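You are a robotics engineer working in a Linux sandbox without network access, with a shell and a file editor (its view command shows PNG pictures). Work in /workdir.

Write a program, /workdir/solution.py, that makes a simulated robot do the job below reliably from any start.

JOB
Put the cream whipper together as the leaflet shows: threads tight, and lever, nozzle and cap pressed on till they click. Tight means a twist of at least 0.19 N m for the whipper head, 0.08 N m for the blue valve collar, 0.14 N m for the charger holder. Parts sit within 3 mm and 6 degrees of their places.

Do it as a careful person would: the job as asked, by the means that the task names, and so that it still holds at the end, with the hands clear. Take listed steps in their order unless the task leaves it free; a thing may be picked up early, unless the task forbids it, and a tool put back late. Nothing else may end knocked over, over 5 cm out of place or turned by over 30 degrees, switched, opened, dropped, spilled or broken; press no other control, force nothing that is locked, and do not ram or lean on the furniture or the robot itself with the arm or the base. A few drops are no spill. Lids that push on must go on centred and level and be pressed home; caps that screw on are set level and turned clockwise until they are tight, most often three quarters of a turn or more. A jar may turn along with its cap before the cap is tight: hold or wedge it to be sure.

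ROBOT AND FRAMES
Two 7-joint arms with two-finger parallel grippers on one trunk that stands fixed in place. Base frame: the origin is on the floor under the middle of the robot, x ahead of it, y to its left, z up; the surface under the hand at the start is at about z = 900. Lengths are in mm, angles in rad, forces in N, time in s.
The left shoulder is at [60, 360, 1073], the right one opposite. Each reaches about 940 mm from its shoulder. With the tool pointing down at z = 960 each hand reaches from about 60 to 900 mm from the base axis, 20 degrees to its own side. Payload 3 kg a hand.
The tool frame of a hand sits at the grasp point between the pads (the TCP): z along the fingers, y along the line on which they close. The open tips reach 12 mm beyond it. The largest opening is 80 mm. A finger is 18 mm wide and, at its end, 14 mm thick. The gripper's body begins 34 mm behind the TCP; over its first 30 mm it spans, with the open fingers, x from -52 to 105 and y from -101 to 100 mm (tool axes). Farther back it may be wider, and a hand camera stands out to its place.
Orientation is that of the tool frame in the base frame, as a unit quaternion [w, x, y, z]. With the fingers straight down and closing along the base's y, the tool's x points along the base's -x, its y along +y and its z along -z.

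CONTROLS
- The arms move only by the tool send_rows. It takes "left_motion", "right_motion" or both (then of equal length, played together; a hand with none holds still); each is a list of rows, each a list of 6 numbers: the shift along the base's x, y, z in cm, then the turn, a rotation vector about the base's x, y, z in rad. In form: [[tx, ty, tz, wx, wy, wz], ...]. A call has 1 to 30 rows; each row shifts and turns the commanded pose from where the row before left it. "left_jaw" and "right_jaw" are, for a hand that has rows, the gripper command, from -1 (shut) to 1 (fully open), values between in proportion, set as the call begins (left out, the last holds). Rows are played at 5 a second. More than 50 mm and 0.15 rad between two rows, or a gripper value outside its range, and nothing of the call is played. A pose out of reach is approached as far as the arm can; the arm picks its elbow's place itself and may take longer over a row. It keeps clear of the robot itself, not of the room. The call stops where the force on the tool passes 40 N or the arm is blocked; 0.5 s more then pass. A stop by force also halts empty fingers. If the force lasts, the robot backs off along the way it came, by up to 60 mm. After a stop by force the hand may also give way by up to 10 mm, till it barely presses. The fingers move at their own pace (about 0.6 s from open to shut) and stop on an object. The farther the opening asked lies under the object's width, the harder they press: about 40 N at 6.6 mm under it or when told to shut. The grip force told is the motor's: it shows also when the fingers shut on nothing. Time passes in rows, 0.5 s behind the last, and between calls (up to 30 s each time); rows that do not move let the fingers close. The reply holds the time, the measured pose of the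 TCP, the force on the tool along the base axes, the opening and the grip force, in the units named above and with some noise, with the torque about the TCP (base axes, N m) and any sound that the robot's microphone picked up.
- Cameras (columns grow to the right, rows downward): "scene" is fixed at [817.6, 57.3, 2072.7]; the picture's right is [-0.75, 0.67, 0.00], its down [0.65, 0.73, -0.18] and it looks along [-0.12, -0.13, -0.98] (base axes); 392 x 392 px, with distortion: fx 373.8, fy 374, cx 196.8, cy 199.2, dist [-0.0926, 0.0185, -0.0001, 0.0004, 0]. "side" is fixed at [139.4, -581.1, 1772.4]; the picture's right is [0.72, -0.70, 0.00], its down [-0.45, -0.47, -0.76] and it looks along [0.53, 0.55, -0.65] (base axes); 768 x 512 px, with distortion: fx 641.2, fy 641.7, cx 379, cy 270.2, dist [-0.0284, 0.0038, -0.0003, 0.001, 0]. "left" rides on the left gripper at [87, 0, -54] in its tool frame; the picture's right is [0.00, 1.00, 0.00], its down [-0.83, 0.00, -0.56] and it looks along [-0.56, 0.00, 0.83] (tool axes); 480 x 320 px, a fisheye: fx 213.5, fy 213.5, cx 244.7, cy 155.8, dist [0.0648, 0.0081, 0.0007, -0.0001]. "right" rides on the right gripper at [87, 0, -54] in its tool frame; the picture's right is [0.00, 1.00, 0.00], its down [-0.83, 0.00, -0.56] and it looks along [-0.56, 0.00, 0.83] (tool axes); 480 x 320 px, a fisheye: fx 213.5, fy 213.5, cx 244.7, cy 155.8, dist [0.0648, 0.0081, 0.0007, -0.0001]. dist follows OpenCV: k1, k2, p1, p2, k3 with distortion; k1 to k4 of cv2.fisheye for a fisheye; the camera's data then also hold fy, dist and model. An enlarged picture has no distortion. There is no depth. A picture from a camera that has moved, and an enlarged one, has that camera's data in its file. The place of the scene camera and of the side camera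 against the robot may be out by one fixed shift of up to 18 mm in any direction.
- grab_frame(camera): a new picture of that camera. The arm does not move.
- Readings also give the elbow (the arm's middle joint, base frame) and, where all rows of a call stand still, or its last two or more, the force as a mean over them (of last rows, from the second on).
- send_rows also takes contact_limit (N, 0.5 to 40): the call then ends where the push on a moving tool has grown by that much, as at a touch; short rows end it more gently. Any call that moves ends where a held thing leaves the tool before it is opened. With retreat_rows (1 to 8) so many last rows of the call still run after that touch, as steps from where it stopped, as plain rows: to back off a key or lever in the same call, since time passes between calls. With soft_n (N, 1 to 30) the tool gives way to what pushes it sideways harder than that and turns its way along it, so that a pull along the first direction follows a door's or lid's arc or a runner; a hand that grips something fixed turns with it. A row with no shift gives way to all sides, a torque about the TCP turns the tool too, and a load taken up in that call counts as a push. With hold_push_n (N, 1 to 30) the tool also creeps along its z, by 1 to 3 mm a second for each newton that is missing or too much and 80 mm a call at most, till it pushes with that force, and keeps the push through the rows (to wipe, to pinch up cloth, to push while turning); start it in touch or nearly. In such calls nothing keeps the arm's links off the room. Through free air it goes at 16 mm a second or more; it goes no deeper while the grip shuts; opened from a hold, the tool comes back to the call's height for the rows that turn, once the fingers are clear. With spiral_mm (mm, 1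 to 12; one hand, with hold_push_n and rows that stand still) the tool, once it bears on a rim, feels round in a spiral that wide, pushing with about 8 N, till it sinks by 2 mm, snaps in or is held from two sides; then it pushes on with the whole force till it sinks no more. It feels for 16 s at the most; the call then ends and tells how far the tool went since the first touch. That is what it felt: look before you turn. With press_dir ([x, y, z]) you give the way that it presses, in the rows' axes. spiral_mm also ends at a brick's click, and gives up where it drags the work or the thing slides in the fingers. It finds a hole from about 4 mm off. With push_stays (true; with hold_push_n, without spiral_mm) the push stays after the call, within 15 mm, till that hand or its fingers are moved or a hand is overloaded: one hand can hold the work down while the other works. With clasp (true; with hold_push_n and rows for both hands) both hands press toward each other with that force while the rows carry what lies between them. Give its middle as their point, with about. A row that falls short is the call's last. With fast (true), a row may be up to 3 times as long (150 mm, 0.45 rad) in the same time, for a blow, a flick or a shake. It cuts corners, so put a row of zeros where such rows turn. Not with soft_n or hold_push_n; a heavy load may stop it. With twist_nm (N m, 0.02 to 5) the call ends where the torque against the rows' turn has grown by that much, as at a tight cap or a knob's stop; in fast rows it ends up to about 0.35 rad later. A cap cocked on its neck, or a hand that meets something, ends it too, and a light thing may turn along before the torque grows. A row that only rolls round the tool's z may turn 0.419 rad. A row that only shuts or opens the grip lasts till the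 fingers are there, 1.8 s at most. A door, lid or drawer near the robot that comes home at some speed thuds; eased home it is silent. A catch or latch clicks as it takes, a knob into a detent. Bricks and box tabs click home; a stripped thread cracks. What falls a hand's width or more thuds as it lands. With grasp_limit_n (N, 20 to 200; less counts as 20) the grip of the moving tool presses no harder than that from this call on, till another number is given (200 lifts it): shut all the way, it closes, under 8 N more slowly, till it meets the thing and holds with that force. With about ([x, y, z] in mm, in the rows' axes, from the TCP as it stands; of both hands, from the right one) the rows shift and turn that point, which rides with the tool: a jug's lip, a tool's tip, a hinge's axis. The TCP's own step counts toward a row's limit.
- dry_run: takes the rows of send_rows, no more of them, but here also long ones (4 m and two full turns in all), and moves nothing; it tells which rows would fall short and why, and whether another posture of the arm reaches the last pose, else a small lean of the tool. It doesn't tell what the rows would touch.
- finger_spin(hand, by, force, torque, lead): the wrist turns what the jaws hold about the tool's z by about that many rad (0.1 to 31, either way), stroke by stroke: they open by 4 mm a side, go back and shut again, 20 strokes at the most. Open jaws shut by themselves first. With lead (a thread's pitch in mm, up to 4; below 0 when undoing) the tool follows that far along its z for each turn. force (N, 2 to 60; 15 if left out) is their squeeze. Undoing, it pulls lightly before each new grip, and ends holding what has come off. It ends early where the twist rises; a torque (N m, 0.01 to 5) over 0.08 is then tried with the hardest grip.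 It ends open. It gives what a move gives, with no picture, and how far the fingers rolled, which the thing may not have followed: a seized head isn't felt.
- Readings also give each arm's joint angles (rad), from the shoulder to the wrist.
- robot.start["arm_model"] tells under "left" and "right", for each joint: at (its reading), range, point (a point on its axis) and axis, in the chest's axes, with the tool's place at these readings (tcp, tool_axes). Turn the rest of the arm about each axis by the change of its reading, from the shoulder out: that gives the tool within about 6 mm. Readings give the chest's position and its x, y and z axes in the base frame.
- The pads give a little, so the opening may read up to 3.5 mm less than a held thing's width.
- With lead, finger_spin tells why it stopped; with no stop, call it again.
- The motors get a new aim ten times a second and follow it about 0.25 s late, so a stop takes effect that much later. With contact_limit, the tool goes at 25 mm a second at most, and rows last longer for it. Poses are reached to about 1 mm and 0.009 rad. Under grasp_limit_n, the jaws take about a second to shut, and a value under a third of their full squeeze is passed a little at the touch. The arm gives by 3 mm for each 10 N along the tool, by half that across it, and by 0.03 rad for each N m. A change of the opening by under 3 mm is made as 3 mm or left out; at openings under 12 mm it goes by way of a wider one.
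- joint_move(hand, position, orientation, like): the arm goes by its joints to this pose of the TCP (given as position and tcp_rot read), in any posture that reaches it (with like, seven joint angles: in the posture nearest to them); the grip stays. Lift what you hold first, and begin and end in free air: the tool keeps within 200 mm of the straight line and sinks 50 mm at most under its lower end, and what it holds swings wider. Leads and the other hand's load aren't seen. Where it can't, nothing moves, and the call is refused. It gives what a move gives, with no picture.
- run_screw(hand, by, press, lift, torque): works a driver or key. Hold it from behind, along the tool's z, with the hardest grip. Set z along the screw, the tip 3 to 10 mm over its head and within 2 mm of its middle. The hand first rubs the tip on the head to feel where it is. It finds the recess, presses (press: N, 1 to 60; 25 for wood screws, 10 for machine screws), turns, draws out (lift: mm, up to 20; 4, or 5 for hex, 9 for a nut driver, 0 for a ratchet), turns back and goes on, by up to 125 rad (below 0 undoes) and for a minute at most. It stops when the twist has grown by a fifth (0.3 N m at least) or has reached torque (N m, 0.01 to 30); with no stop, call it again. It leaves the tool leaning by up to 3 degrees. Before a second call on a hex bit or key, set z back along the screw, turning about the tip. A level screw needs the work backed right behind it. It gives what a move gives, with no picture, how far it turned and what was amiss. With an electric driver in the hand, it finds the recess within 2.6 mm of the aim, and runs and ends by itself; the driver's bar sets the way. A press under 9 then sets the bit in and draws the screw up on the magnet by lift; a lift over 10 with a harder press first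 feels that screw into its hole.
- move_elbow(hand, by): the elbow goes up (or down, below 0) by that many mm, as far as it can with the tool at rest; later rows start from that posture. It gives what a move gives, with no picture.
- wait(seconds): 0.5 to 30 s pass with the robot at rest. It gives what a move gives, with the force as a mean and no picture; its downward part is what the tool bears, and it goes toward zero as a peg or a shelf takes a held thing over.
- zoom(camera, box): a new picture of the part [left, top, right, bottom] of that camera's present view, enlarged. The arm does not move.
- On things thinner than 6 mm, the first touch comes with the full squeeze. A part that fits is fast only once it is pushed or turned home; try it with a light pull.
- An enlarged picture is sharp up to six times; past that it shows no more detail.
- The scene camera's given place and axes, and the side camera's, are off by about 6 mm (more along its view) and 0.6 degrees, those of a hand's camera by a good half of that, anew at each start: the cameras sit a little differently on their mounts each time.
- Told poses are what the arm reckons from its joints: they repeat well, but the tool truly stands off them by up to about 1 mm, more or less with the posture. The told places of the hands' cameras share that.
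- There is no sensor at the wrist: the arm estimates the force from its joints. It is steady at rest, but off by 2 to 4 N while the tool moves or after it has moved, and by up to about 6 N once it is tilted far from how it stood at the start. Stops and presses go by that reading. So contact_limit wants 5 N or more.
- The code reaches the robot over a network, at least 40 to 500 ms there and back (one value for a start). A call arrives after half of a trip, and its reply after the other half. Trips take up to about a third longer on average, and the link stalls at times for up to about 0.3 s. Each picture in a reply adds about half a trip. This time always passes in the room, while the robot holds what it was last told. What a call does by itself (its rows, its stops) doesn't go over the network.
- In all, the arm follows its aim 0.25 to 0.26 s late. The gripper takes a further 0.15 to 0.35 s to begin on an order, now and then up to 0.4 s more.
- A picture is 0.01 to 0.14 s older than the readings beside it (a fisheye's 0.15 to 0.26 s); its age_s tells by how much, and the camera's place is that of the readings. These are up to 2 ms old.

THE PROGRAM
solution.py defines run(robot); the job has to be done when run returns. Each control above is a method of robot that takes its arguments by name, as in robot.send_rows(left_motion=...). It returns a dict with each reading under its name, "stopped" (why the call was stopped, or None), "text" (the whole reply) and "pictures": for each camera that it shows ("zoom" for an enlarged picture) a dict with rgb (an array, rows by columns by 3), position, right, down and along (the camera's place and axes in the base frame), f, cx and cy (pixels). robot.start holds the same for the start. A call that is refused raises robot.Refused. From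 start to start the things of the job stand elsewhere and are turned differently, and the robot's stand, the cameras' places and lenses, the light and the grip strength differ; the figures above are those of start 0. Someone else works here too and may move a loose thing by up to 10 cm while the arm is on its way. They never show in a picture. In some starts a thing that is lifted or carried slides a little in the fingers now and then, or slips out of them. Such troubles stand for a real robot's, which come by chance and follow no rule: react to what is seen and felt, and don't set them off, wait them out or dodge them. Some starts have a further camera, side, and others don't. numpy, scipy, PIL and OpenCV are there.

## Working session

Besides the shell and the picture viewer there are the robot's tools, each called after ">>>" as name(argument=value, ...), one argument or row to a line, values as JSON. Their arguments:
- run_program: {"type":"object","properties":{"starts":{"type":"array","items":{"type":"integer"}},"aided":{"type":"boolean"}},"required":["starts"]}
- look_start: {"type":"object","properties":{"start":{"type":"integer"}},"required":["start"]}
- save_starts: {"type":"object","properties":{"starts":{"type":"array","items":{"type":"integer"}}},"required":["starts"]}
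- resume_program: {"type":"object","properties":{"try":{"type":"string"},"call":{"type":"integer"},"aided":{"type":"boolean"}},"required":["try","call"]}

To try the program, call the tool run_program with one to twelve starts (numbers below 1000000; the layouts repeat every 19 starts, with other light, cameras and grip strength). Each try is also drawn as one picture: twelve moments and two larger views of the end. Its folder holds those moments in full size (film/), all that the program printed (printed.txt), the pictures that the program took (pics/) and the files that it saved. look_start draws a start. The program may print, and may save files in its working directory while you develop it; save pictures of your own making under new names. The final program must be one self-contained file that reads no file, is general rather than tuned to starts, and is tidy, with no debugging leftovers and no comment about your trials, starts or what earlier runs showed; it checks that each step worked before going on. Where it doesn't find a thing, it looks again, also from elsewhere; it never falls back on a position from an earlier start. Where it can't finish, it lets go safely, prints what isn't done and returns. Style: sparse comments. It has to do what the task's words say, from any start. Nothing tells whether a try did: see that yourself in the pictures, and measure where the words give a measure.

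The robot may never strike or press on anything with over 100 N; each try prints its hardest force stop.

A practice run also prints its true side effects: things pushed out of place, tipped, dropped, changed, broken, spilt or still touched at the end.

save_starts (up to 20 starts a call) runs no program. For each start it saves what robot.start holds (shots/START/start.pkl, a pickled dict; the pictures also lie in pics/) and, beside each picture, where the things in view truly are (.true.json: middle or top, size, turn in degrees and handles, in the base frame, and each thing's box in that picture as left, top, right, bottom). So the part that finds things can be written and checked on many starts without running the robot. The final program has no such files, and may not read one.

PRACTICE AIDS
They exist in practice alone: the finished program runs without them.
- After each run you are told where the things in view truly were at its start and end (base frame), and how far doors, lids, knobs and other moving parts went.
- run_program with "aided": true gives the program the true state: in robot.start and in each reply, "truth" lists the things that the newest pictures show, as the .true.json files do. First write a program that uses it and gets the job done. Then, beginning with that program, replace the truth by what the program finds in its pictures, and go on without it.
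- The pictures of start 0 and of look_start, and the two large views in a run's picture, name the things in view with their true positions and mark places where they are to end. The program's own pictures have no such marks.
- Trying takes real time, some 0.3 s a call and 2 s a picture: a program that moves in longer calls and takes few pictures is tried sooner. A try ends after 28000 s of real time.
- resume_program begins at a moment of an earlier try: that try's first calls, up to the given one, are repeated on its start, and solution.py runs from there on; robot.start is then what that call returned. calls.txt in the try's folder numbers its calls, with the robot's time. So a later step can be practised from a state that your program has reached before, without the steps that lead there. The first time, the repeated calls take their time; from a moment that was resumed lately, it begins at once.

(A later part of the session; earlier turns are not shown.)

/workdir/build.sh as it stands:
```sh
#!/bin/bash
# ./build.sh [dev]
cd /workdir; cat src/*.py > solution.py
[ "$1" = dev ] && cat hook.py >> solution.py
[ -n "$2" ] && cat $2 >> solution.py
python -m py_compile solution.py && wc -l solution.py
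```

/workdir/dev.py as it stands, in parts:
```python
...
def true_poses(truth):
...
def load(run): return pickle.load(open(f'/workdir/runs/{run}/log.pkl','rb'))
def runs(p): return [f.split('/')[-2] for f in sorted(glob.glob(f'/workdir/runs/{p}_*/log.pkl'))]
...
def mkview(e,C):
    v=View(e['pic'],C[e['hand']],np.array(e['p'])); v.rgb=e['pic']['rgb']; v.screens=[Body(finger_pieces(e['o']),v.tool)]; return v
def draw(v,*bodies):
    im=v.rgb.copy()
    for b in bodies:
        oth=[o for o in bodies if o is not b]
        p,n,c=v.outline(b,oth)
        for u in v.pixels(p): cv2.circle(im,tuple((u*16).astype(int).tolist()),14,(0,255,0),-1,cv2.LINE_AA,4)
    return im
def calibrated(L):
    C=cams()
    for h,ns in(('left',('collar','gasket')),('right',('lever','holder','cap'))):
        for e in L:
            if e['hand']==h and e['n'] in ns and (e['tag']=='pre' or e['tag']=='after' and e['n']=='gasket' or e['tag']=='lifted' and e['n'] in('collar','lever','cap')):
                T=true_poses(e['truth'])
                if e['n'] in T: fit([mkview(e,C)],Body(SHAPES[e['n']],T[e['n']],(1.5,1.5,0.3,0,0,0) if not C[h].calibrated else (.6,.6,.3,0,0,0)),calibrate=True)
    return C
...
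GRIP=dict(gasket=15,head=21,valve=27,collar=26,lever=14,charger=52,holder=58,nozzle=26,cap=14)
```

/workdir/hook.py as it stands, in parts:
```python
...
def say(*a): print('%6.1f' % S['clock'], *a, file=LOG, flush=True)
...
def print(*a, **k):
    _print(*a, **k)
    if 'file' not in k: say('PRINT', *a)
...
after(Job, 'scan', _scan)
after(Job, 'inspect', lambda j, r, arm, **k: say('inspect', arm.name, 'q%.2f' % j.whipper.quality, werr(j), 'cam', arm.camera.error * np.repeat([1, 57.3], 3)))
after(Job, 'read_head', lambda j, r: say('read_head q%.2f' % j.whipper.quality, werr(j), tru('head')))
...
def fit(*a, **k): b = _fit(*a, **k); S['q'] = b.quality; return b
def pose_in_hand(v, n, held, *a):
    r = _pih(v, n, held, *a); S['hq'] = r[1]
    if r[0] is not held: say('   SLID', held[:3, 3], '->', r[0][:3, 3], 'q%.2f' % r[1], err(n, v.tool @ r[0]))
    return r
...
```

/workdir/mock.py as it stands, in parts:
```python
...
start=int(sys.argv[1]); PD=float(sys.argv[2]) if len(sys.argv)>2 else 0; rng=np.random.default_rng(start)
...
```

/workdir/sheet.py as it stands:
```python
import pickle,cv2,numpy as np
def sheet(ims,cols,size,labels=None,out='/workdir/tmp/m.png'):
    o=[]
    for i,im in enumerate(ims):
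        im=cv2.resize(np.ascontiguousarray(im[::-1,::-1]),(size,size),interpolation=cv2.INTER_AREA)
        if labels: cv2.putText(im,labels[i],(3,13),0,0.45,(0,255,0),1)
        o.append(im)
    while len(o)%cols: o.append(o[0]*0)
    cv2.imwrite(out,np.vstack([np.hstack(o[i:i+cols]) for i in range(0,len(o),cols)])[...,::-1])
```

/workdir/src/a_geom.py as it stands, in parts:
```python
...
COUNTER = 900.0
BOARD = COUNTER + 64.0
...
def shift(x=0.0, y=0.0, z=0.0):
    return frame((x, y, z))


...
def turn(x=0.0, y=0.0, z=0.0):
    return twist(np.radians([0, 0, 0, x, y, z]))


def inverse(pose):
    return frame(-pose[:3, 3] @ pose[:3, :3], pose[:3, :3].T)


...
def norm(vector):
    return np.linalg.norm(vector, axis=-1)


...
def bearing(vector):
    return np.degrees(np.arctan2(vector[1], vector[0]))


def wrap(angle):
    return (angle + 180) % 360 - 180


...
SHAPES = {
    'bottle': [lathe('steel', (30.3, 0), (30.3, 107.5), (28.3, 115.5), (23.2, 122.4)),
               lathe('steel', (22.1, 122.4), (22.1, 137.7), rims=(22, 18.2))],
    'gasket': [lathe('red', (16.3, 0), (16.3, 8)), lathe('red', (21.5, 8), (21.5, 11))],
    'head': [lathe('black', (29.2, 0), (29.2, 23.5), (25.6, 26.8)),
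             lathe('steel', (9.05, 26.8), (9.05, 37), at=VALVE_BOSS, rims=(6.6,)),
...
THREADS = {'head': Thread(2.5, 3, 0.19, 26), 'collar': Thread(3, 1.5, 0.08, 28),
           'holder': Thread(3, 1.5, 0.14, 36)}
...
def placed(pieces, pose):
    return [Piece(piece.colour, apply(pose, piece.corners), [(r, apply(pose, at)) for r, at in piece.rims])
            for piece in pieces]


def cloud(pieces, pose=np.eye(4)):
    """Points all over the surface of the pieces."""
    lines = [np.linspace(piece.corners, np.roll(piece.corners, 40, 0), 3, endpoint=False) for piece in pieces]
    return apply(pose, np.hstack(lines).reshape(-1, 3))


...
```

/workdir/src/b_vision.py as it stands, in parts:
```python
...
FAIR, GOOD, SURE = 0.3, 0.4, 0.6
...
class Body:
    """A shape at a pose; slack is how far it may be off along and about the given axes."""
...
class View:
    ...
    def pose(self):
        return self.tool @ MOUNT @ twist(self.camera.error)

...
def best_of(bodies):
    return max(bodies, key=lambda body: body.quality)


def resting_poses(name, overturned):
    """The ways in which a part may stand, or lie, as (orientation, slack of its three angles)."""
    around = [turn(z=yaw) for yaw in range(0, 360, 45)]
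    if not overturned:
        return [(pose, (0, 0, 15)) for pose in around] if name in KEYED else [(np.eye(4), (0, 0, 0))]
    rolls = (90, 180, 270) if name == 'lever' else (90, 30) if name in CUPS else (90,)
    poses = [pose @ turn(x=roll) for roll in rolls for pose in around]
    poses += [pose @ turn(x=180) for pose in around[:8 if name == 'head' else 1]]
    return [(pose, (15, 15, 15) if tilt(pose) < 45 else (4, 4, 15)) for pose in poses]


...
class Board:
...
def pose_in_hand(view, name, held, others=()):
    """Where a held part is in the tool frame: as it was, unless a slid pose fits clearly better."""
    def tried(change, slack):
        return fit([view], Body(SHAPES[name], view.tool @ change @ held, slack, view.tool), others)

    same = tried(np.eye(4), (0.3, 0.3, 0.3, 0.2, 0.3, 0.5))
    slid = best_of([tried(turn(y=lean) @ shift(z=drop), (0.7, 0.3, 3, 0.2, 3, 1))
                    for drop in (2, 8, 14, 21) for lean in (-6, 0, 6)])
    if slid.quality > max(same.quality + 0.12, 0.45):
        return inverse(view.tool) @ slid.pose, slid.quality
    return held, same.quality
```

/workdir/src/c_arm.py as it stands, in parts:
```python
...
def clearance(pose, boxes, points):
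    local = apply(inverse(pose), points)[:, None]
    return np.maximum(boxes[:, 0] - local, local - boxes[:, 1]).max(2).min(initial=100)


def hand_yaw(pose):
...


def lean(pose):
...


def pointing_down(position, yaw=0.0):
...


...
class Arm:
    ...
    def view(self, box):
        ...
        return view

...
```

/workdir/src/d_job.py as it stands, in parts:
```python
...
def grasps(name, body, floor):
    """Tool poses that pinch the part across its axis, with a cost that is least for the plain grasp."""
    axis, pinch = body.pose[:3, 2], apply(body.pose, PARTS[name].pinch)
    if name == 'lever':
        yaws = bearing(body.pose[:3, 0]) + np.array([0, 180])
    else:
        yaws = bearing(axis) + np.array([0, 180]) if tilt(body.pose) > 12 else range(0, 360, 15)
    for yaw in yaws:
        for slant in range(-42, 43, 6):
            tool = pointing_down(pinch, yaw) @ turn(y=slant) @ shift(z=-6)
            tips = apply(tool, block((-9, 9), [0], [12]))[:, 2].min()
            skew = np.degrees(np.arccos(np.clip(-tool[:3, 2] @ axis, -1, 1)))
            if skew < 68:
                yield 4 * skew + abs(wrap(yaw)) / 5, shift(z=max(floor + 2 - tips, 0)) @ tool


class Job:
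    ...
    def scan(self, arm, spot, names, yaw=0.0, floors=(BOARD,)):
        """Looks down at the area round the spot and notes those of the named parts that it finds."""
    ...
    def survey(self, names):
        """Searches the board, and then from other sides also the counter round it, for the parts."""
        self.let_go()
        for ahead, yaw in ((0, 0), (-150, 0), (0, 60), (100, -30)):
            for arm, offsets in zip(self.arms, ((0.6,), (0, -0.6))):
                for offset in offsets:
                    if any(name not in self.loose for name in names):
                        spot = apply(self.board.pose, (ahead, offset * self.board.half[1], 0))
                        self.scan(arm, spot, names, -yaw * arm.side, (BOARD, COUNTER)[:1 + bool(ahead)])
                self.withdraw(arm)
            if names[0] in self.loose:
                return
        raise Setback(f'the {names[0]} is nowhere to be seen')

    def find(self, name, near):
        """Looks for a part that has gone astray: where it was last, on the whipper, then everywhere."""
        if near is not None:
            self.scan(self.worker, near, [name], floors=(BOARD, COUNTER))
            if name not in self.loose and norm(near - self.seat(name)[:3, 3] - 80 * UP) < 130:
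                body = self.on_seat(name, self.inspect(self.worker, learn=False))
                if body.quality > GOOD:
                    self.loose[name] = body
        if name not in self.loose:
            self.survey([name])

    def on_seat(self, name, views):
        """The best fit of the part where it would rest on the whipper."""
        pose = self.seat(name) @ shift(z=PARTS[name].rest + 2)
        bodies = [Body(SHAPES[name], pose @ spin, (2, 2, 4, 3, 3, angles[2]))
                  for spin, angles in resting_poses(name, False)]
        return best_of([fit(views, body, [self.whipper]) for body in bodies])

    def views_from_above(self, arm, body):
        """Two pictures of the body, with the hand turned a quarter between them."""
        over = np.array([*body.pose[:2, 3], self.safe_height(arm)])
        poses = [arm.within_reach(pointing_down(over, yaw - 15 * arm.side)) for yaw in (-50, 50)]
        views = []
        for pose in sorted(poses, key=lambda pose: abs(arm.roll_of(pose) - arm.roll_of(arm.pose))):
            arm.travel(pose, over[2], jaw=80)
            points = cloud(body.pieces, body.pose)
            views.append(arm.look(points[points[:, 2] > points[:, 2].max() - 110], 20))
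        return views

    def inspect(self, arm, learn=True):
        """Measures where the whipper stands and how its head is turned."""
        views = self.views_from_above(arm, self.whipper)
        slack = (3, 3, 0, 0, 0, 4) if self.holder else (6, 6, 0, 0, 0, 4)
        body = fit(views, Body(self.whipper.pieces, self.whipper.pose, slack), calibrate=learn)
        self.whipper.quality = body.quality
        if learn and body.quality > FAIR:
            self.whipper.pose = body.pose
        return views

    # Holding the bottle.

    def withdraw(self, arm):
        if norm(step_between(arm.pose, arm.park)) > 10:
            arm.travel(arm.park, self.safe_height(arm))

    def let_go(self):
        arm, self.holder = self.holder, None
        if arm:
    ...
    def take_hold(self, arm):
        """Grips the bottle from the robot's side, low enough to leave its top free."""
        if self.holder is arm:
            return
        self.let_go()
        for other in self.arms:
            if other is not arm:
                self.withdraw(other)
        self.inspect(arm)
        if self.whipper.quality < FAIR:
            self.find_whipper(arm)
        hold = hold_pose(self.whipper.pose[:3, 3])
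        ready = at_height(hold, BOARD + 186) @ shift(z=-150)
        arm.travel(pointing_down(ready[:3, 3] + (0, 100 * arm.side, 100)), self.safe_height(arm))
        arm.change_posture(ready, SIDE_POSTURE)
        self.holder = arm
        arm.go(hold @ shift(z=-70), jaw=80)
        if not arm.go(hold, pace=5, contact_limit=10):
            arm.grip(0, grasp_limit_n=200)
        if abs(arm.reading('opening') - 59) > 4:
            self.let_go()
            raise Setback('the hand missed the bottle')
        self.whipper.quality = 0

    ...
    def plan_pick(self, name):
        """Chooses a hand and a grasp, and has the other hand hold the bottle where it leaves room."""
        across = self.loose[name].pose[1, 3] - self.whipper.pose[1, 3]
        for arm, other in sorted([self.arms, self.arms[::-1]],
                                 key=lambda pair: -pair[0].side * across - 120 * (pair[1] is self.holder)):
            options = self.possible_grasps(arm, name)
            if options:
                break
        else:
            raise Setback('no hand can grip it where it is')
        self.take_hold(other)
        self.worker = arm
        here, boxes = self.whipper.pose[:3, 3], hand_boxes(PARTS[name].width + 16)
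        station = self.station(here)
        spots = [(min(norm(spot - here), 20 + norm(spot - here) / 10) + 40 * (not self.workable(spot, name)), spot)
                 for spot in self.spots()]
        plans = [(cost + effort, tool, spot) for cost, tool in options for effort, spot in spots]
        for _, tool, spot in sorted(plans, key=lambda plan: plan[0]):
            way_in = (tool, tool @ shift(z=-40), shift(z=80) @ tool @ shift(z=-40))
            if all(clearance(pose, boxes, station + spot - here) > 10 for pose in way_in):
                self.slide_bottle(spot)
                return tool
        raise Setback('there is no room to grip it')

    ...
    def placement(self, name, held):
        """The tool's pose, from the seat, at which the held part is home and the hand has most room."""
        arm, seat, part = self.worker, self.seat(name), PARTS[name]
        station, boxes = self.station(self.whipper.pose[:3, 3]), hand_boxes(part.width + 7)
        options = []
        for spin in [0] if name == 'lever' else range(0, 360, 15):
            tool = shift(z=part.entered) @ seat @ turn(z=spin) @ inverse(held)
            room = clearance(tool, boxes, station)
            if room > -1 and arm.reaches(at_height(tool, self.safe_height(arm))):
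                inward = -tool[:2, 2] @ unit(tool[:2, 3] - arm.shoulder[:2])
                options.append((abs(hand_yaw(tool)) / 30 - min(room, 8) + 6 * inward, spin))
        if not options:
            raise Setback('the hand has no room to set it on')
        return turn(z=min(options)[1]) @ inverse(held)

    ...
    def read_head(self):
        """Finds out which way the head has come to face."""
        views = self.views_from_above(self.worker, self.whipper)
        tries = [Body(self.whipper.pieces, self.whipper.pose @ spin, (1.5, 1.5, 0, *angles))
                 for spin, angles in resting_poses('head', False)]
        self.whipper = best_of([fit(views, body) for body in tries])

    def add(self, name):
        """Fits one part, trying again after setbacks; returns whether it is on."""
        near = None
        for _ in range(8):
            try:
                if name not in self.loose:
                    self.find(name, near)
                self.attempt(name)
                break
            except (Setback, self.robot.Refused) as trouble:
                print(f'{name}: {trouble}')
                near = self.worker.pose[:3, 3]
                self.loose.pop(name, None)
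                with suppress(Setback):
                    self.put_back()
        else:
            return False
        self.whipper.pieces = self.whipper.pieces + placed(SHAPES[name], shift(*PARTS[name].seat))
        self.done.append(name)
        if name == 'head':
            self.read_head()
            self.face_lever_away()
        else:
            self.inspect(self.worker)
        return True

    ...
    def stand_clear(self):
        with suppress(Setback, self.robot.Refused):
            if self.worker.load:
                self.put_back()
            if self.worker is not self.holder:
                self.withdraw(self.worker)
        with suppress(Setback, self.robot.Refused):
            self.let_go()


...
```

View /workdir/tmp/m.png

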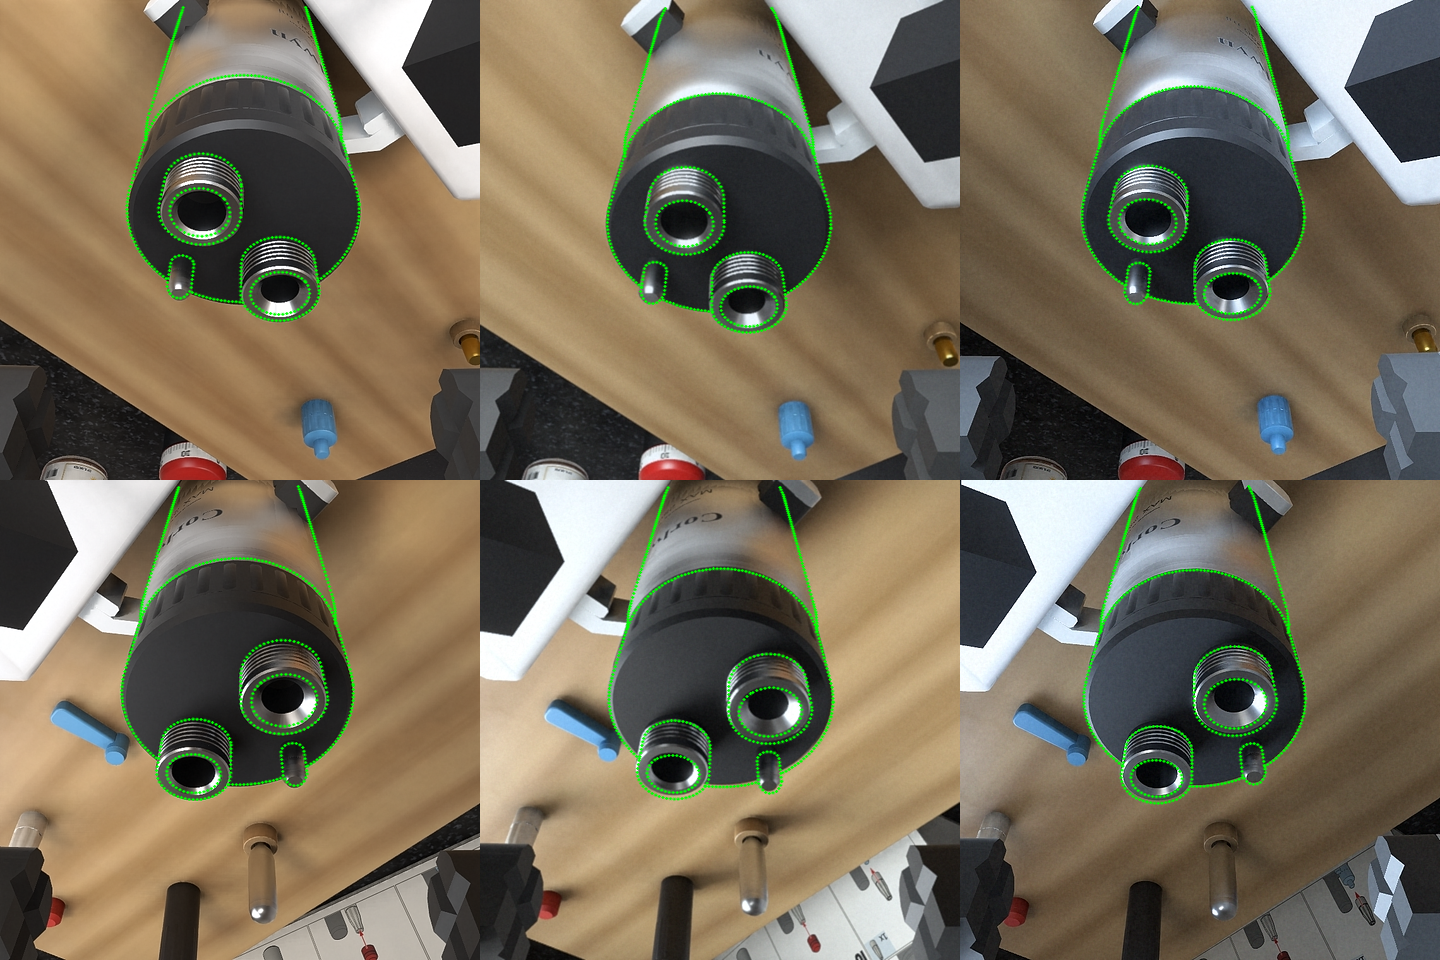

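```bash
cd /workdir && export PYTHONPATH=.:$PYTHONPATH OMP_NUM_THREADS=1 OPENBLAS_NUM_THREADS=1 && python - <<'E'
s=open('src/b_vision.py').read()
s=s.replace('''def resting_poses(''','''def best_turn(views, name, pieces, pose, slack, others=()):
    """The body, turned about its axis as the named part may be, that suits the views best."""
    bodies = []
    for spin, angles in resting_poses(name, False):
        fits = [fit(views[:1], Body(pieces, pose @ spin, (*slack, angles[2])), others)]
        fits += [fit([view], Body(pieces, fits[0].pose, (*slack, angles[2] / 8)), others) for view in views[1:]]
        bodies.append(Body(pieces, best_of(fits).pose, fits[-1].slack,
                           quality=np.mean([body.quality for body in fits])))
    return best_of(bodies)


def resting_poses(''')
open('src/b_vision.py','w').write(s)
s=open('src/d_job.py').read()
a=s.index("        bodies = [Body(SHAPES[name], pose @ spin, (2, 2, 4"); b=s.index("    def views_from_above")
s=s[:a]+"        return best_turn(views, name, SHAPES[name], pose, (2, 2, 4, 3, 3), [self.whipper])\n\n"+s[b:]
a=s.index("        tries = [Body(self.whipper.pieces, self.whipper.pose @ spin"); b=s.index("    def add(self")
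s=s[:a]+"""        self.whipper = best_turn(views, 'head', self.whipper.pieces, self.whipper.pose, (1.5, 1.5, 0, 0, 0))
        self.inspect(self.worker, views)

"""+s[b:]
a=s.index("    def inspect("); b=s.index("    # Holding the bottle.")
s=s[:a]+'''    def inspect(self, arm, views=None):
        """Measures where the whipper stands and how its head is turned."""
        views = views or self.views_from_above(arm, self.whipper)
        slack = (3, 3, 0, 0, 0, 4) if self.holder and arm.camera.calibrated else (6, 6, 0, 0, 0, 4)
        body = fit(views, Body(self.whipper.pieces, self.whipper.pose, slack), calibrate=True)
        self.whipper.quality = body.quality
        if body.quality > FAIR:
            self.whipper.pose = body.pose

'''+s[b:]
s=s.replace("self.inspect(self.worker, learn=False)","self.views_from_above(self.worker, self.whipper)")
open('src/d_job.py','w').write(s)
s=open('hook.py').read()
s=s.replace("lambda j, r, arm, **k: say('inspect'","lambda j, r, arm, *a: say('inspect'")
open('hook.py','w').write(s)
E
cat > tmp/b.py <<'E'
from dev import *
for r in runs('012'):
    L=load(r); C=calibrated(L); E=[e for e in L if e['tag']=='after' and e['n']=='head']
    T=true_poses(E[0]['truth']); V=[mkview(e,C) for e in E]
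    P=SHAPES['bottle']+placed(SHAPES['head'],shift(z=123))
    b=best_turn(V,'head',P,shift(*T['bottle'][:3,3])@turn(z=20),(1.5,1.5,0,0,0))
    w=best_turn(V,'cap',P,b.pose@turn(z=180),(1.5,1.5,0,0,0))
    print(r,'%.2f %.1f | %.2f'%(b.quality,wrap(bearing(b.pose[:,0])-bearing(T['head'][:,0])),w.quality),end=' || ')
    for e in L:
        if e['tag']=='hover':
            n=e['n']; v=mkview(e,C); T=true_poses(e['truth']); held=inverse(pointing_down((-5.65*(n=='lever'),0,GRIP[n]))); 
            h,q=pose_in_hand(v,n,held); t=(inverse(v.tool)@T[n])[:3,3]-held[:3,3]
            print(n[:3],'%.2f'%q,*(['true',t[[0,2]].round(),'est',(h-held)[[0,2],3].round()] if norm(t)>2 or h is not held else []),end='; ')
    print()
E
(python mock.py 1 0.6 | tail -40) & python tmp/b.py; wait
```

```text
012_start0 0.74 -1.0 | 0.51 || gas 0.08; hea 0.56; val 0.79 true [-1. -0.] est [-1.  0.]; col 0.72; lev 0.94 true [-1.  0.] est [ 0. -1.]; 
012_start11 0.77 -0.8 | 0.51 || gas 0.05; hea 0.55; val 0.87 true [-1.  0.] est [-1. -0.]; col 0.74; lev 0.58; cha 0.77; hol 0.91 true [ 0. -1.] est [ 1. -1.]; noz 0.92; cap 0.55; 
012_start15 0.75 -0.1 | 0.52 || gas 0.19; hea 0.61; val 0.82; col 0.70 true [-0.  0.] est [ 0. -0.]; lev 0.88 true [-0. -0.] est [ 0. -1.]; cha 0.73 true [-0.  0.] est [ 0. -2.]; hol 0.82; noz 0.92; cap 0.72 true [ 0. -0.] est [ 2. -0.]; 
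012_start2 0.72 -0.2 | 0.49 || gas 0.09; hea 0.58; val 0.86; col 0.79; lev 0.92 true [-1.  0.] est [ 1. -1.]; cha 0.58 true [1. 1.] est [-8.  3.]; hol 0.88; 
012_start20 0.73 -0.1 | 0.48 || gas 0.07; hea 0.60 true [1. 3.] est [0. 4.]; val 0.80 true [-0.  0.] est [-1.  1.]; col 0.79; lev 0.85 true [-0. -0.] est [-0. -1.]; cha 0.73 true [-2.  1.] est [0. 0.]; hol 0.83 true [0. 1.] est [ 1. -0.]; noz 0.83; cap 0.91 true [0. 1.] est [ 2. -0.]; 
012_start22 0.77 -0.0 | 0.54 || gas 0.18; hea 0.60; 
012_start6 0.81 -0.5 | 0.53 || gas 0.13; hea 0.54; val 0.85 true [-1. -1.] est [-1.  0.]; col 0.90; lev 0.86 true [-0. -0.] est [ 1. -1.]; cha 0.82; hol 0.90 true [ 0. -1.] est [ 1. -0.]; noz 0.88; cap 0.58; 
012_start7 0.68 0.6 | 0.49 || gas 0.15; hea 0.65 true [-0.  1.] est [0. 0.]; 
gasket: in place (+0.2 mm)
WARN hit head head [ 579.4  -89.8 1115. ] ['fasten', 'screw']
head: screwed on, twist 0.00 N m (+0.2 mm)
valve: in place (+0.2 mm)
WARN hit collar collar [ 578.9  -90.6 1143. ] ['fasten', 'screw']
collar: screwed on, twist 0.00 N m (+0.2 mm)
landed lever [ 620.2 -153.3  964. ] tilt 8.537736462515939e-07 dir 0 bottle [578.6 -29.9]
lever: it slipped out of the fingers
lever: clicked on (+0.2 mm)
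landed charger [624.1  85.2 964. ] tilt 0.0 dir 0 bottle [578.   30.1]
charger: it slipped out of the fingers
WARN hands left charger [ 587.3  207.2 1218.3] ['survey', 'scan']
landed charger [646.9  80.7 973. ] tilt 90.0 dir 148 bottle [578.8 -44.9]
charger: it slipped out of the fingers
landed charger [637.   82.7 973. ] tilt 90.0 dir -16 bottle [579.3 -89.9]
charger: it slipped out of the fingers
charger: no hand can grip it where it is
charger: no hand can grip it where it is
charger: no hand can grip it where it is
charger: no hand can grip it where it is
charger: no hand can grip it where it is
Not fitted: charger, holder, nozzle, cap.
```

```bash
cd /workdir && export PYTHONPATH=.:$PYTHONPATH OMP_NUM_THREADS=1 OPENBLAS_NUM_THREADS=1 && python - <<'E'
s=open('src/b_vision.py').read()
a=s.index("    same = tried(")
s=s[:a]+'''    def distance(body):
        return norm(cloud(SHAPES[name], body.pose) - cloud(SHAPES[name], view.tool @ held)).max()

    fits = [tried(np.eye(4), (0.7, 0.5, 0.7, 0.2, 0.3, 0.5))]
    fits += [tried(turn(y=slant) @ shift(z=drop), (0.7, 0.5, 3, 0.2, 2, 1))
             for drop in (2, 8, 14, 21) for slant in (-5, 0, 5)]
    same = max([body.quality for body in fits if distance(body) < 2.5], default=0)
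    best = best_of(fits)
    if best.quality > max(same + 0.15, 0.5):
        return inverse(view.tool) @ best.pose, best.quality
    return held, same
'''
open('src/b_vision.py','w').write(s)
E
cat > tmp/b.py <<'E'
from dev import *
ims=[];lab=[]
for r in runs('011')+runs('012'):
    L=load(r); C=calibrated(L); print(r,end=' ')
    for e in L:
        if e['tag']=='hover' and e['n']!='gasket':
            n=e['n']; v=mkview(e,C); T=true_poses(e['truth']); held=inverse(pointing_down((-5.65*(n=='lever'),0,GRIP[n]))); 
            h,q=pose_in_hand(v,n,held); t=(inverse(v.tool)@T[n])[:3,3]-held[:3,3]
            if norm(t)>2.5 or h is not held or q<.5: print(n[:3],'%.2f'%q,'true',t[[0,2]].round(),[x['tilt'] for x in e['truth'] if x['name'].endswith(n)],'est',(h-held)[[0,2],3].round(),'%.0f'%lean(h),end='; ')
            if n=='charger': ims.append(draw(v,Body(SHAPES[n],v.tool@h))); lab.append(r+' %.2f'%q)
    print()
sheet(ims[-8:],4,300,lab[-8:])
E
python tmp/b.py
```

```text
011_start0 col 0.67 true [ 1. -5.] [0] est [ 1. -4.] 3; hol 0.98 true [-0. -4.] [1] est [ 1. -5.] 0; 
011_start11 col 0.92 true [-1. -5.] [0] est [-2. -5.] 4; 
011_start12 col 0.78 true [ 1. -5.] [0] est [ 0. -5.] 0; cha 0.64 true [ 1. -4.] [0] est [-0. -4.] 1; hol 0.98 true [-1. -4.] [0] est [-1. -4.] 2; 
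011_start15 col 0.89 true [-1. -5.] [0] est [-1. -6.] 2; 
011_start16 col 0.90 true [-1. -5.] [0] est [-1. -5.] 2; 
011_start2 col 0.91 true [-2. -5.] [1] est [-3. -6.] 4; lev 0.68 true [0. 5.] [6] est [-1.  1.] 6; cha 0.88 true [-1. -5.] [1] est [-0. -5.] 1; 
011_start3 col 0.85 true [-2. -5.] [0] est [-2. -6.] 3; 
011_start6 col 0.94 true [-2. -5.] [0] est [-1. -5.] 2; lev 0.66 true [-0.  3.] [4] est [2. 6.] 6; cha 0.86 true [ 0. -3.] [1] est [-0. -4.] 1; hol 0.93 true [-1. -4.] [1] est [ 0. -5.] 1; 
011_start7 col 0.82 true [ 1. -5.] [0] est [-0. -5.] 2; hol 0.23 true [ 7. 17.] [19] est [0. 0.] 0; 
011_start9 col 0.72 true [-0. -6.] [1] est [ 1. -5.] 3; 
012_start0 
012_start11 
012_start15 
012_start2 
012_start20 hea 0.59 true [1. 3.] [0] est [0. 4.] 2; 
012_start22 
012_start6 
012_start7 
```

View /workdir/tmp/m.png

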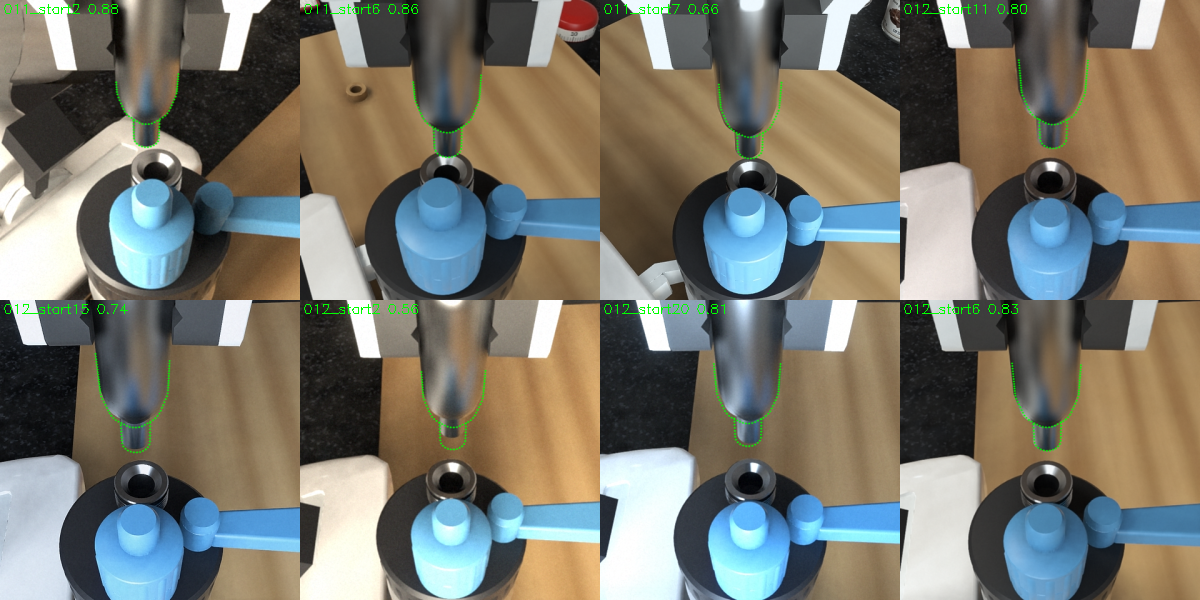

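```bash
cd /workdir && export PYTHONPATH=.:$PYTHONPATH OMP_NUM_THREADS=1 OPENBLAS_NUM_THREADS=1 && python - <<'E'
s=open('src/b_vision.py').read()
s=s.replace("""(0.7, 0.5, 3, 0.2, 2, 1))
             for drop in (2, 8, 14, 21) for slant in (-5, 0, 5)]""","""(0.7, 0.5, 3, 0.2, 2.5, 1))
             for drop in (1, 7, 14, 21) for slant in (-15, -7, 0, 7, 15)]""").replace("same + 0.15, 0.5","same + 0.1, 0.5")
open('src/b_vision.py','w').write(s)
E
python tmp/b.py | grep -v "^011_start\(0\|11\|12\|15\|16\|3\|9\) "; grep -n -i "charger" tmp/m1/log.txt | cut -c1-170 | head -30
```

```text
011_start2 col 0.93 true [-2. -5.] [1] est [-2. -6.] 3; lev 0.74 true [0. 5.] [6] est [3. 7.] 8; cha 0.90 true [-1. -5.] [1] est [-0. -6.] 1; 
011_start6 col 0.93 true [-2. -5.] [0] est [-1. -5.] 2; lev 0.66 true [-0.  3.] [4] est [3. 5.] 7; cha 0.86 true [ 0. -3.] [1] est [-1. -3.] 1; hol 0.92 true [-1. -4.] [1] est [ 0. -5.] 1; 
011_start7 col 0.83 true [ 1. -5.] [0] est [-0. -5.] 2; hol 0.50 true [ 7. 17.] [19] est [20. 12.] 15; 
012_start0 
012_start11 
012_start15 cap 0.83 true [ 0. -0.] [0] est [ 3. -1.] 6; 
012_start2 
012_start20 hea 0.59 true [1. 3.] [0] est [0. 4.] 2; 
012_start22 
012_start6 
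012_start7 
11:  10.8   found charger q0.89 err [-0.7  0.8  0. ]
83: 484.7 PLAN charger right yaw 0 lean 0 bottle [578.   30.1] | bottle 578,30,964 y0 t0
84: 494.7 gripped charger q0.86 err [-0. -0.  0.] o 17.0 30
85: 501.1 hover charger yaw -1 q0.93 whipper err [ 0.1  0.1 -0. ] dyaw 0.1 held q0.84 [ 0. -0. 52.] err [-0.  0.  0.]
86: 501.1 PRINT landed charger [624.1  85.2 964. ] tilt 0.0 dir 0 bottle [578.   30.1]
87: 505.7     lower/go [ 578.3   45.4 1180. ] F [0. 0. 0.] o 0 30 | charger 624,85,964 y-112 t0
88: 505.7 PRINT charger: it slipped out of the fingers
89: 505.7 trouble [ 578.3   45.4 1180. ] | charger 624,85,964 y-112 t0
90: 508.3 cleared | charger 624,85,964 y-112 t0
93: 518.6 on_seat charger q0.03 err [-49.2 -38.  134.7] tilt 5/true 0
94: 527.7 PRINT WARN hands left charger [ 587.3  207.2 1218.3] ['survey', 'scan']
96: 530.7   found charger q0.87 err [0.  0.2 0. ]
98: 565.2 PLAN charger left yaw -120 lean 0 bottle [578.8 -44.9] | bottle 578,-44,964 y0 t0
100: 587.3 gripped charger q0.90 err [0. 0. 0.] o 17.0 30
101: 588.9 PRINT landed charger [646.9  80.7 973. ] tilt 90.0 dir 148 bottle [578.8 -44.9]
102: 595.1     travel/go [ 624.1   85.2 1134.8] F [0. 0. 0.] o 0 30 | charger 619,98,964 y-122 t90
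103: 595.1 PRINT charger: it slipped out of the fingers
104: 595.1 trouble [ 624.1   85.2 1134.8] | charger 619,98,964 y-122 t90
105: 597.7 cleared | charger 619,98,964 y-122 t90
107: 602.9   found charger q0.93 err [ 0.2 -0.2  0. ] tilt 88/true 90
108: 608.4 PLAN charger left yaw -32 lean 24 bottle [579.3 -89.9] | bottle 579,-89,964 y0 t0
109: 617.9 gripped charger q0.92 err [-0.1  0.1  0. ] tilt 90/true 90 o 17.0 30
110: 619.5 PRINT landed charger [637.   82.7 973. ] tilt 90.0 dir -16 bottle [579.3 -89.9]
111: 622.3     travel/go [ 597.3  112.  1149.1] F [0. 0. 0.] o 0 30 | charger 668,73,964 y73 t90
112: 622.3 PRINT charger: it slipped out of the fingers
113: 622.3 trouble [ 597.3  112.  1149.1] | charger 668,73,964 y73 t90
114: 624.9 cleared | charger 668,73,964 y73 t90
116: 627.5   found charger q0.89 err [0.  0.1 0. ] tilt 90/true 90
117: 627.5 PRINT charger: no hand can grip it where it is
118: 627.5 trouble [ 537.3  112.  1210. ] | charger 668,73,964 y73 t90
```

```bash
cd /workdir && export PYTHONPATH=.:$PYTHONPATH OMP_NUM_THREADS=1 OPENBLAS_NUM_THREADS=1 && python - <<'E'
s=open('src/b_vision.py').read()
s=s.replace("same + 0.1, 0.5","same + 0.14, 0.5")
open('src/b_vision.py','w').write(s)
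s=open('src/d_job.py').read()
s=s.replace('''for the parts."""
        self.let_go()
''','''for the parts."""
        if self.holder:
            self.withdraw(self.worker)
            self.let_go()
''')
s=s.replace('''        self.take_hold(other)
        self.worker = arm
''','''        self.worker = arm
        self.take_hold(other)
''')
s=s.replace('''        for other in self.arms:
            if other is not arm:
                self.withdraw(other)
''','''        self.withdraw(self.worker)
''')
s=s.replace('''                    self.loose[name] = body
        if name not in self.loose:
''','''                    self.loose[name] = body
            if name not in self.loose:
                self.scan(self.worker, near, [name], -100 * self.worker.side, (BOARD, COUNTER))
        if name not in self.loose:
''')
open('src/d_job.py','w').write(s)
E
cat > tmp/var.py <<'E'
_run2 = run
def run(robot):
    if int(robot.start['left_position'][0] * 10) % 2:
        say('VARIANT full grip')
        for n in THREADS: THREADS[n] = THREADS[n]._replace(grip=60)
    _run2(robot)
E
./build.sh dev tmp/var.py; (python mock.py 10 | grep -v "fasten', 'screw" | tail -5) & python mock.py 8 | grep -v "fasten', 'screw" | tail -5; wait; grep -h PLAN tmp/m{4,8,10}/log.txt | cut -c1-70
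```

```text
1306 solution.py
charger: in place (+0.2 mm)
holder: screwed on, twist 0.00 N m (+0.2 mm)
nozzle: clicked on (+0.2 mm)
cap: clicked on (+0.2 mm)
The whipper is assembled.
charger: in place (+0.2 mm)
holder: screwed on, twist 0.00 N m (+0.2 mm)
nozzle: clicked on (+0.2 mm)
cap: clicked on (+0.2 mm)
The whipper is assembled.
  48.6 PLAN gasket left yaw 0 lean 0 bottle [ 624.9 -185.9] | bottle 6
 103.8 PLAN head left yaw -15 lean 12 bottle [623.9 -35.9] | bottle 62
 205.9 PLAN valve left yaw -105 lean 0 bottle [623.9 -35.9] | bottle 6
 251.7 PLAN collar left yaw 0 lean 0 bottle [623.8 -20.9] | bottle 623
 386.6 PLAN lever right yaw 0 lean 0 bottle [623.9 -20.9] | bottle 623
 450.0 PLAN charger right yaw 0 lean 0 bottle [623.8 -21. ] | bottle 6
 498.4 PLAN holder right yaw 0 lean 0 bottle [624.1 -65.9] | bottle 62
 610.0 PLAN nozzle right yaw 0 lean 0 bottle [624.2 -65.9] | bottle 62
 658.7 PLAN cap right yaw 0 lean 0 bottle [624.2 -66. ] | bottle 624,-
  50.9 PLAN gasket left yaw 0 lean 0 bottle [ 574.5 -172.9] | bottle 5
 105.5 PLAN head left yaw 0 lean 0 bottle [573.6 -97.9] | bottle 573,-
 208.0 PLAN valve left yaw 0 lean 0 bottle [573.6 -97.9] | bottle 573,
 253.0 PLAN collar left yaw 0 lean 0 bottle [573.4 -82.9] | bottle 573
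 388.3 PLAN lever right yaw -0 lean 0 bottle [573.4 -82.9] | bottle 57
 450.1 PLAN charger right yaw 0 lean 0 bottle [573.4 -82.9] | bottle 5
 492.4 PLAN holder right yaw 0 lean 0 bottle [573.4 -83. ] | bottle 57
 597.5 PLAN nozzle right yaw 0 lean 0 bottle [573.4 -82.9] | bottle 57
 649.4 PLAN cap right yaw 0 lean 0 bottle [573.4 -82.9] | bottle 573,-
  48.1 PLAN gasket left yaw 0 lean 0 bottle [627. -30.] | bottle 627,-
  97.3 PLAN head left yaw 0 lean 0 bottle [627.1 -30. ] | bottle 627,-
 200.2 PLAN valve left yaw 0 lean 0 bottle [627.1 -30. ] | bottle 627,
 245.8 PLAN collar left yaw 0 lean 0 bottle [627. -15.] | bottle 626,-
 385.9 PLAN lever right yaw -0 lean 12 bottle [627.  15.] | bottle 626
 452.6 PLAN charger right yaw 0 lean 0 bottle [627. -30.] | bottle 627
 506.3 PLAN holder right yaw 0 lean 0 bottle [627. -75.] | bottle 626,
 616.1 PLAN nozzle right yaw 0 lean 0 bottle [627. -75.] | bottle 626,
 668.2 PLAN cap right yaw 0 lean 0 bottle [627. -75.] | bottle 626,-74
```

```bash
cd /workdir && export PYTHONPATH=.:$PYTHONPATH OMP_NUM_THREADS=1 OPENBLAS_NUM_THREADS=1 && python - <<'E'
s=open('src/d_job.py').read()
s=s.replace("yield 4 * skew","yield 10 * skew")
s=s.replace("""            room = clearance(tool, boxes, station)
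""","""            righted = pointing_down(tool[:3, 3], hand_yaw(tool)) if name in THREADS else tool
            room = min(clearance(pose, boxes, station) for pose in (tool, righted))
""")
open('src/d_job.py','w').write(s)
E
./build.sh dev tmp/var.py; python mock.py 4 | grep -v "hit.*fasten', 'screw" | tail -3; grep "hover head\|read_head" tmp/m4/log.txt | cut -c1-120
```

```text
1307 solution.py
nozzle: clicked on (+0.2 mm)
cap: clicked on (+0.2 mm)
The whipper is assembled.
 119.0 hover head yaw -1 q0.65 whipper err [ 0.1 -0.1  0. ] held q0.82 [ 3.1  0.  20.7] err [-0.  0. -0.] dyaw 0.3
 205.9 read_head q0.95 err [ 0.  0. -0.] dyaw 0.2 | head 623,-35,1087 y-165 t0
```

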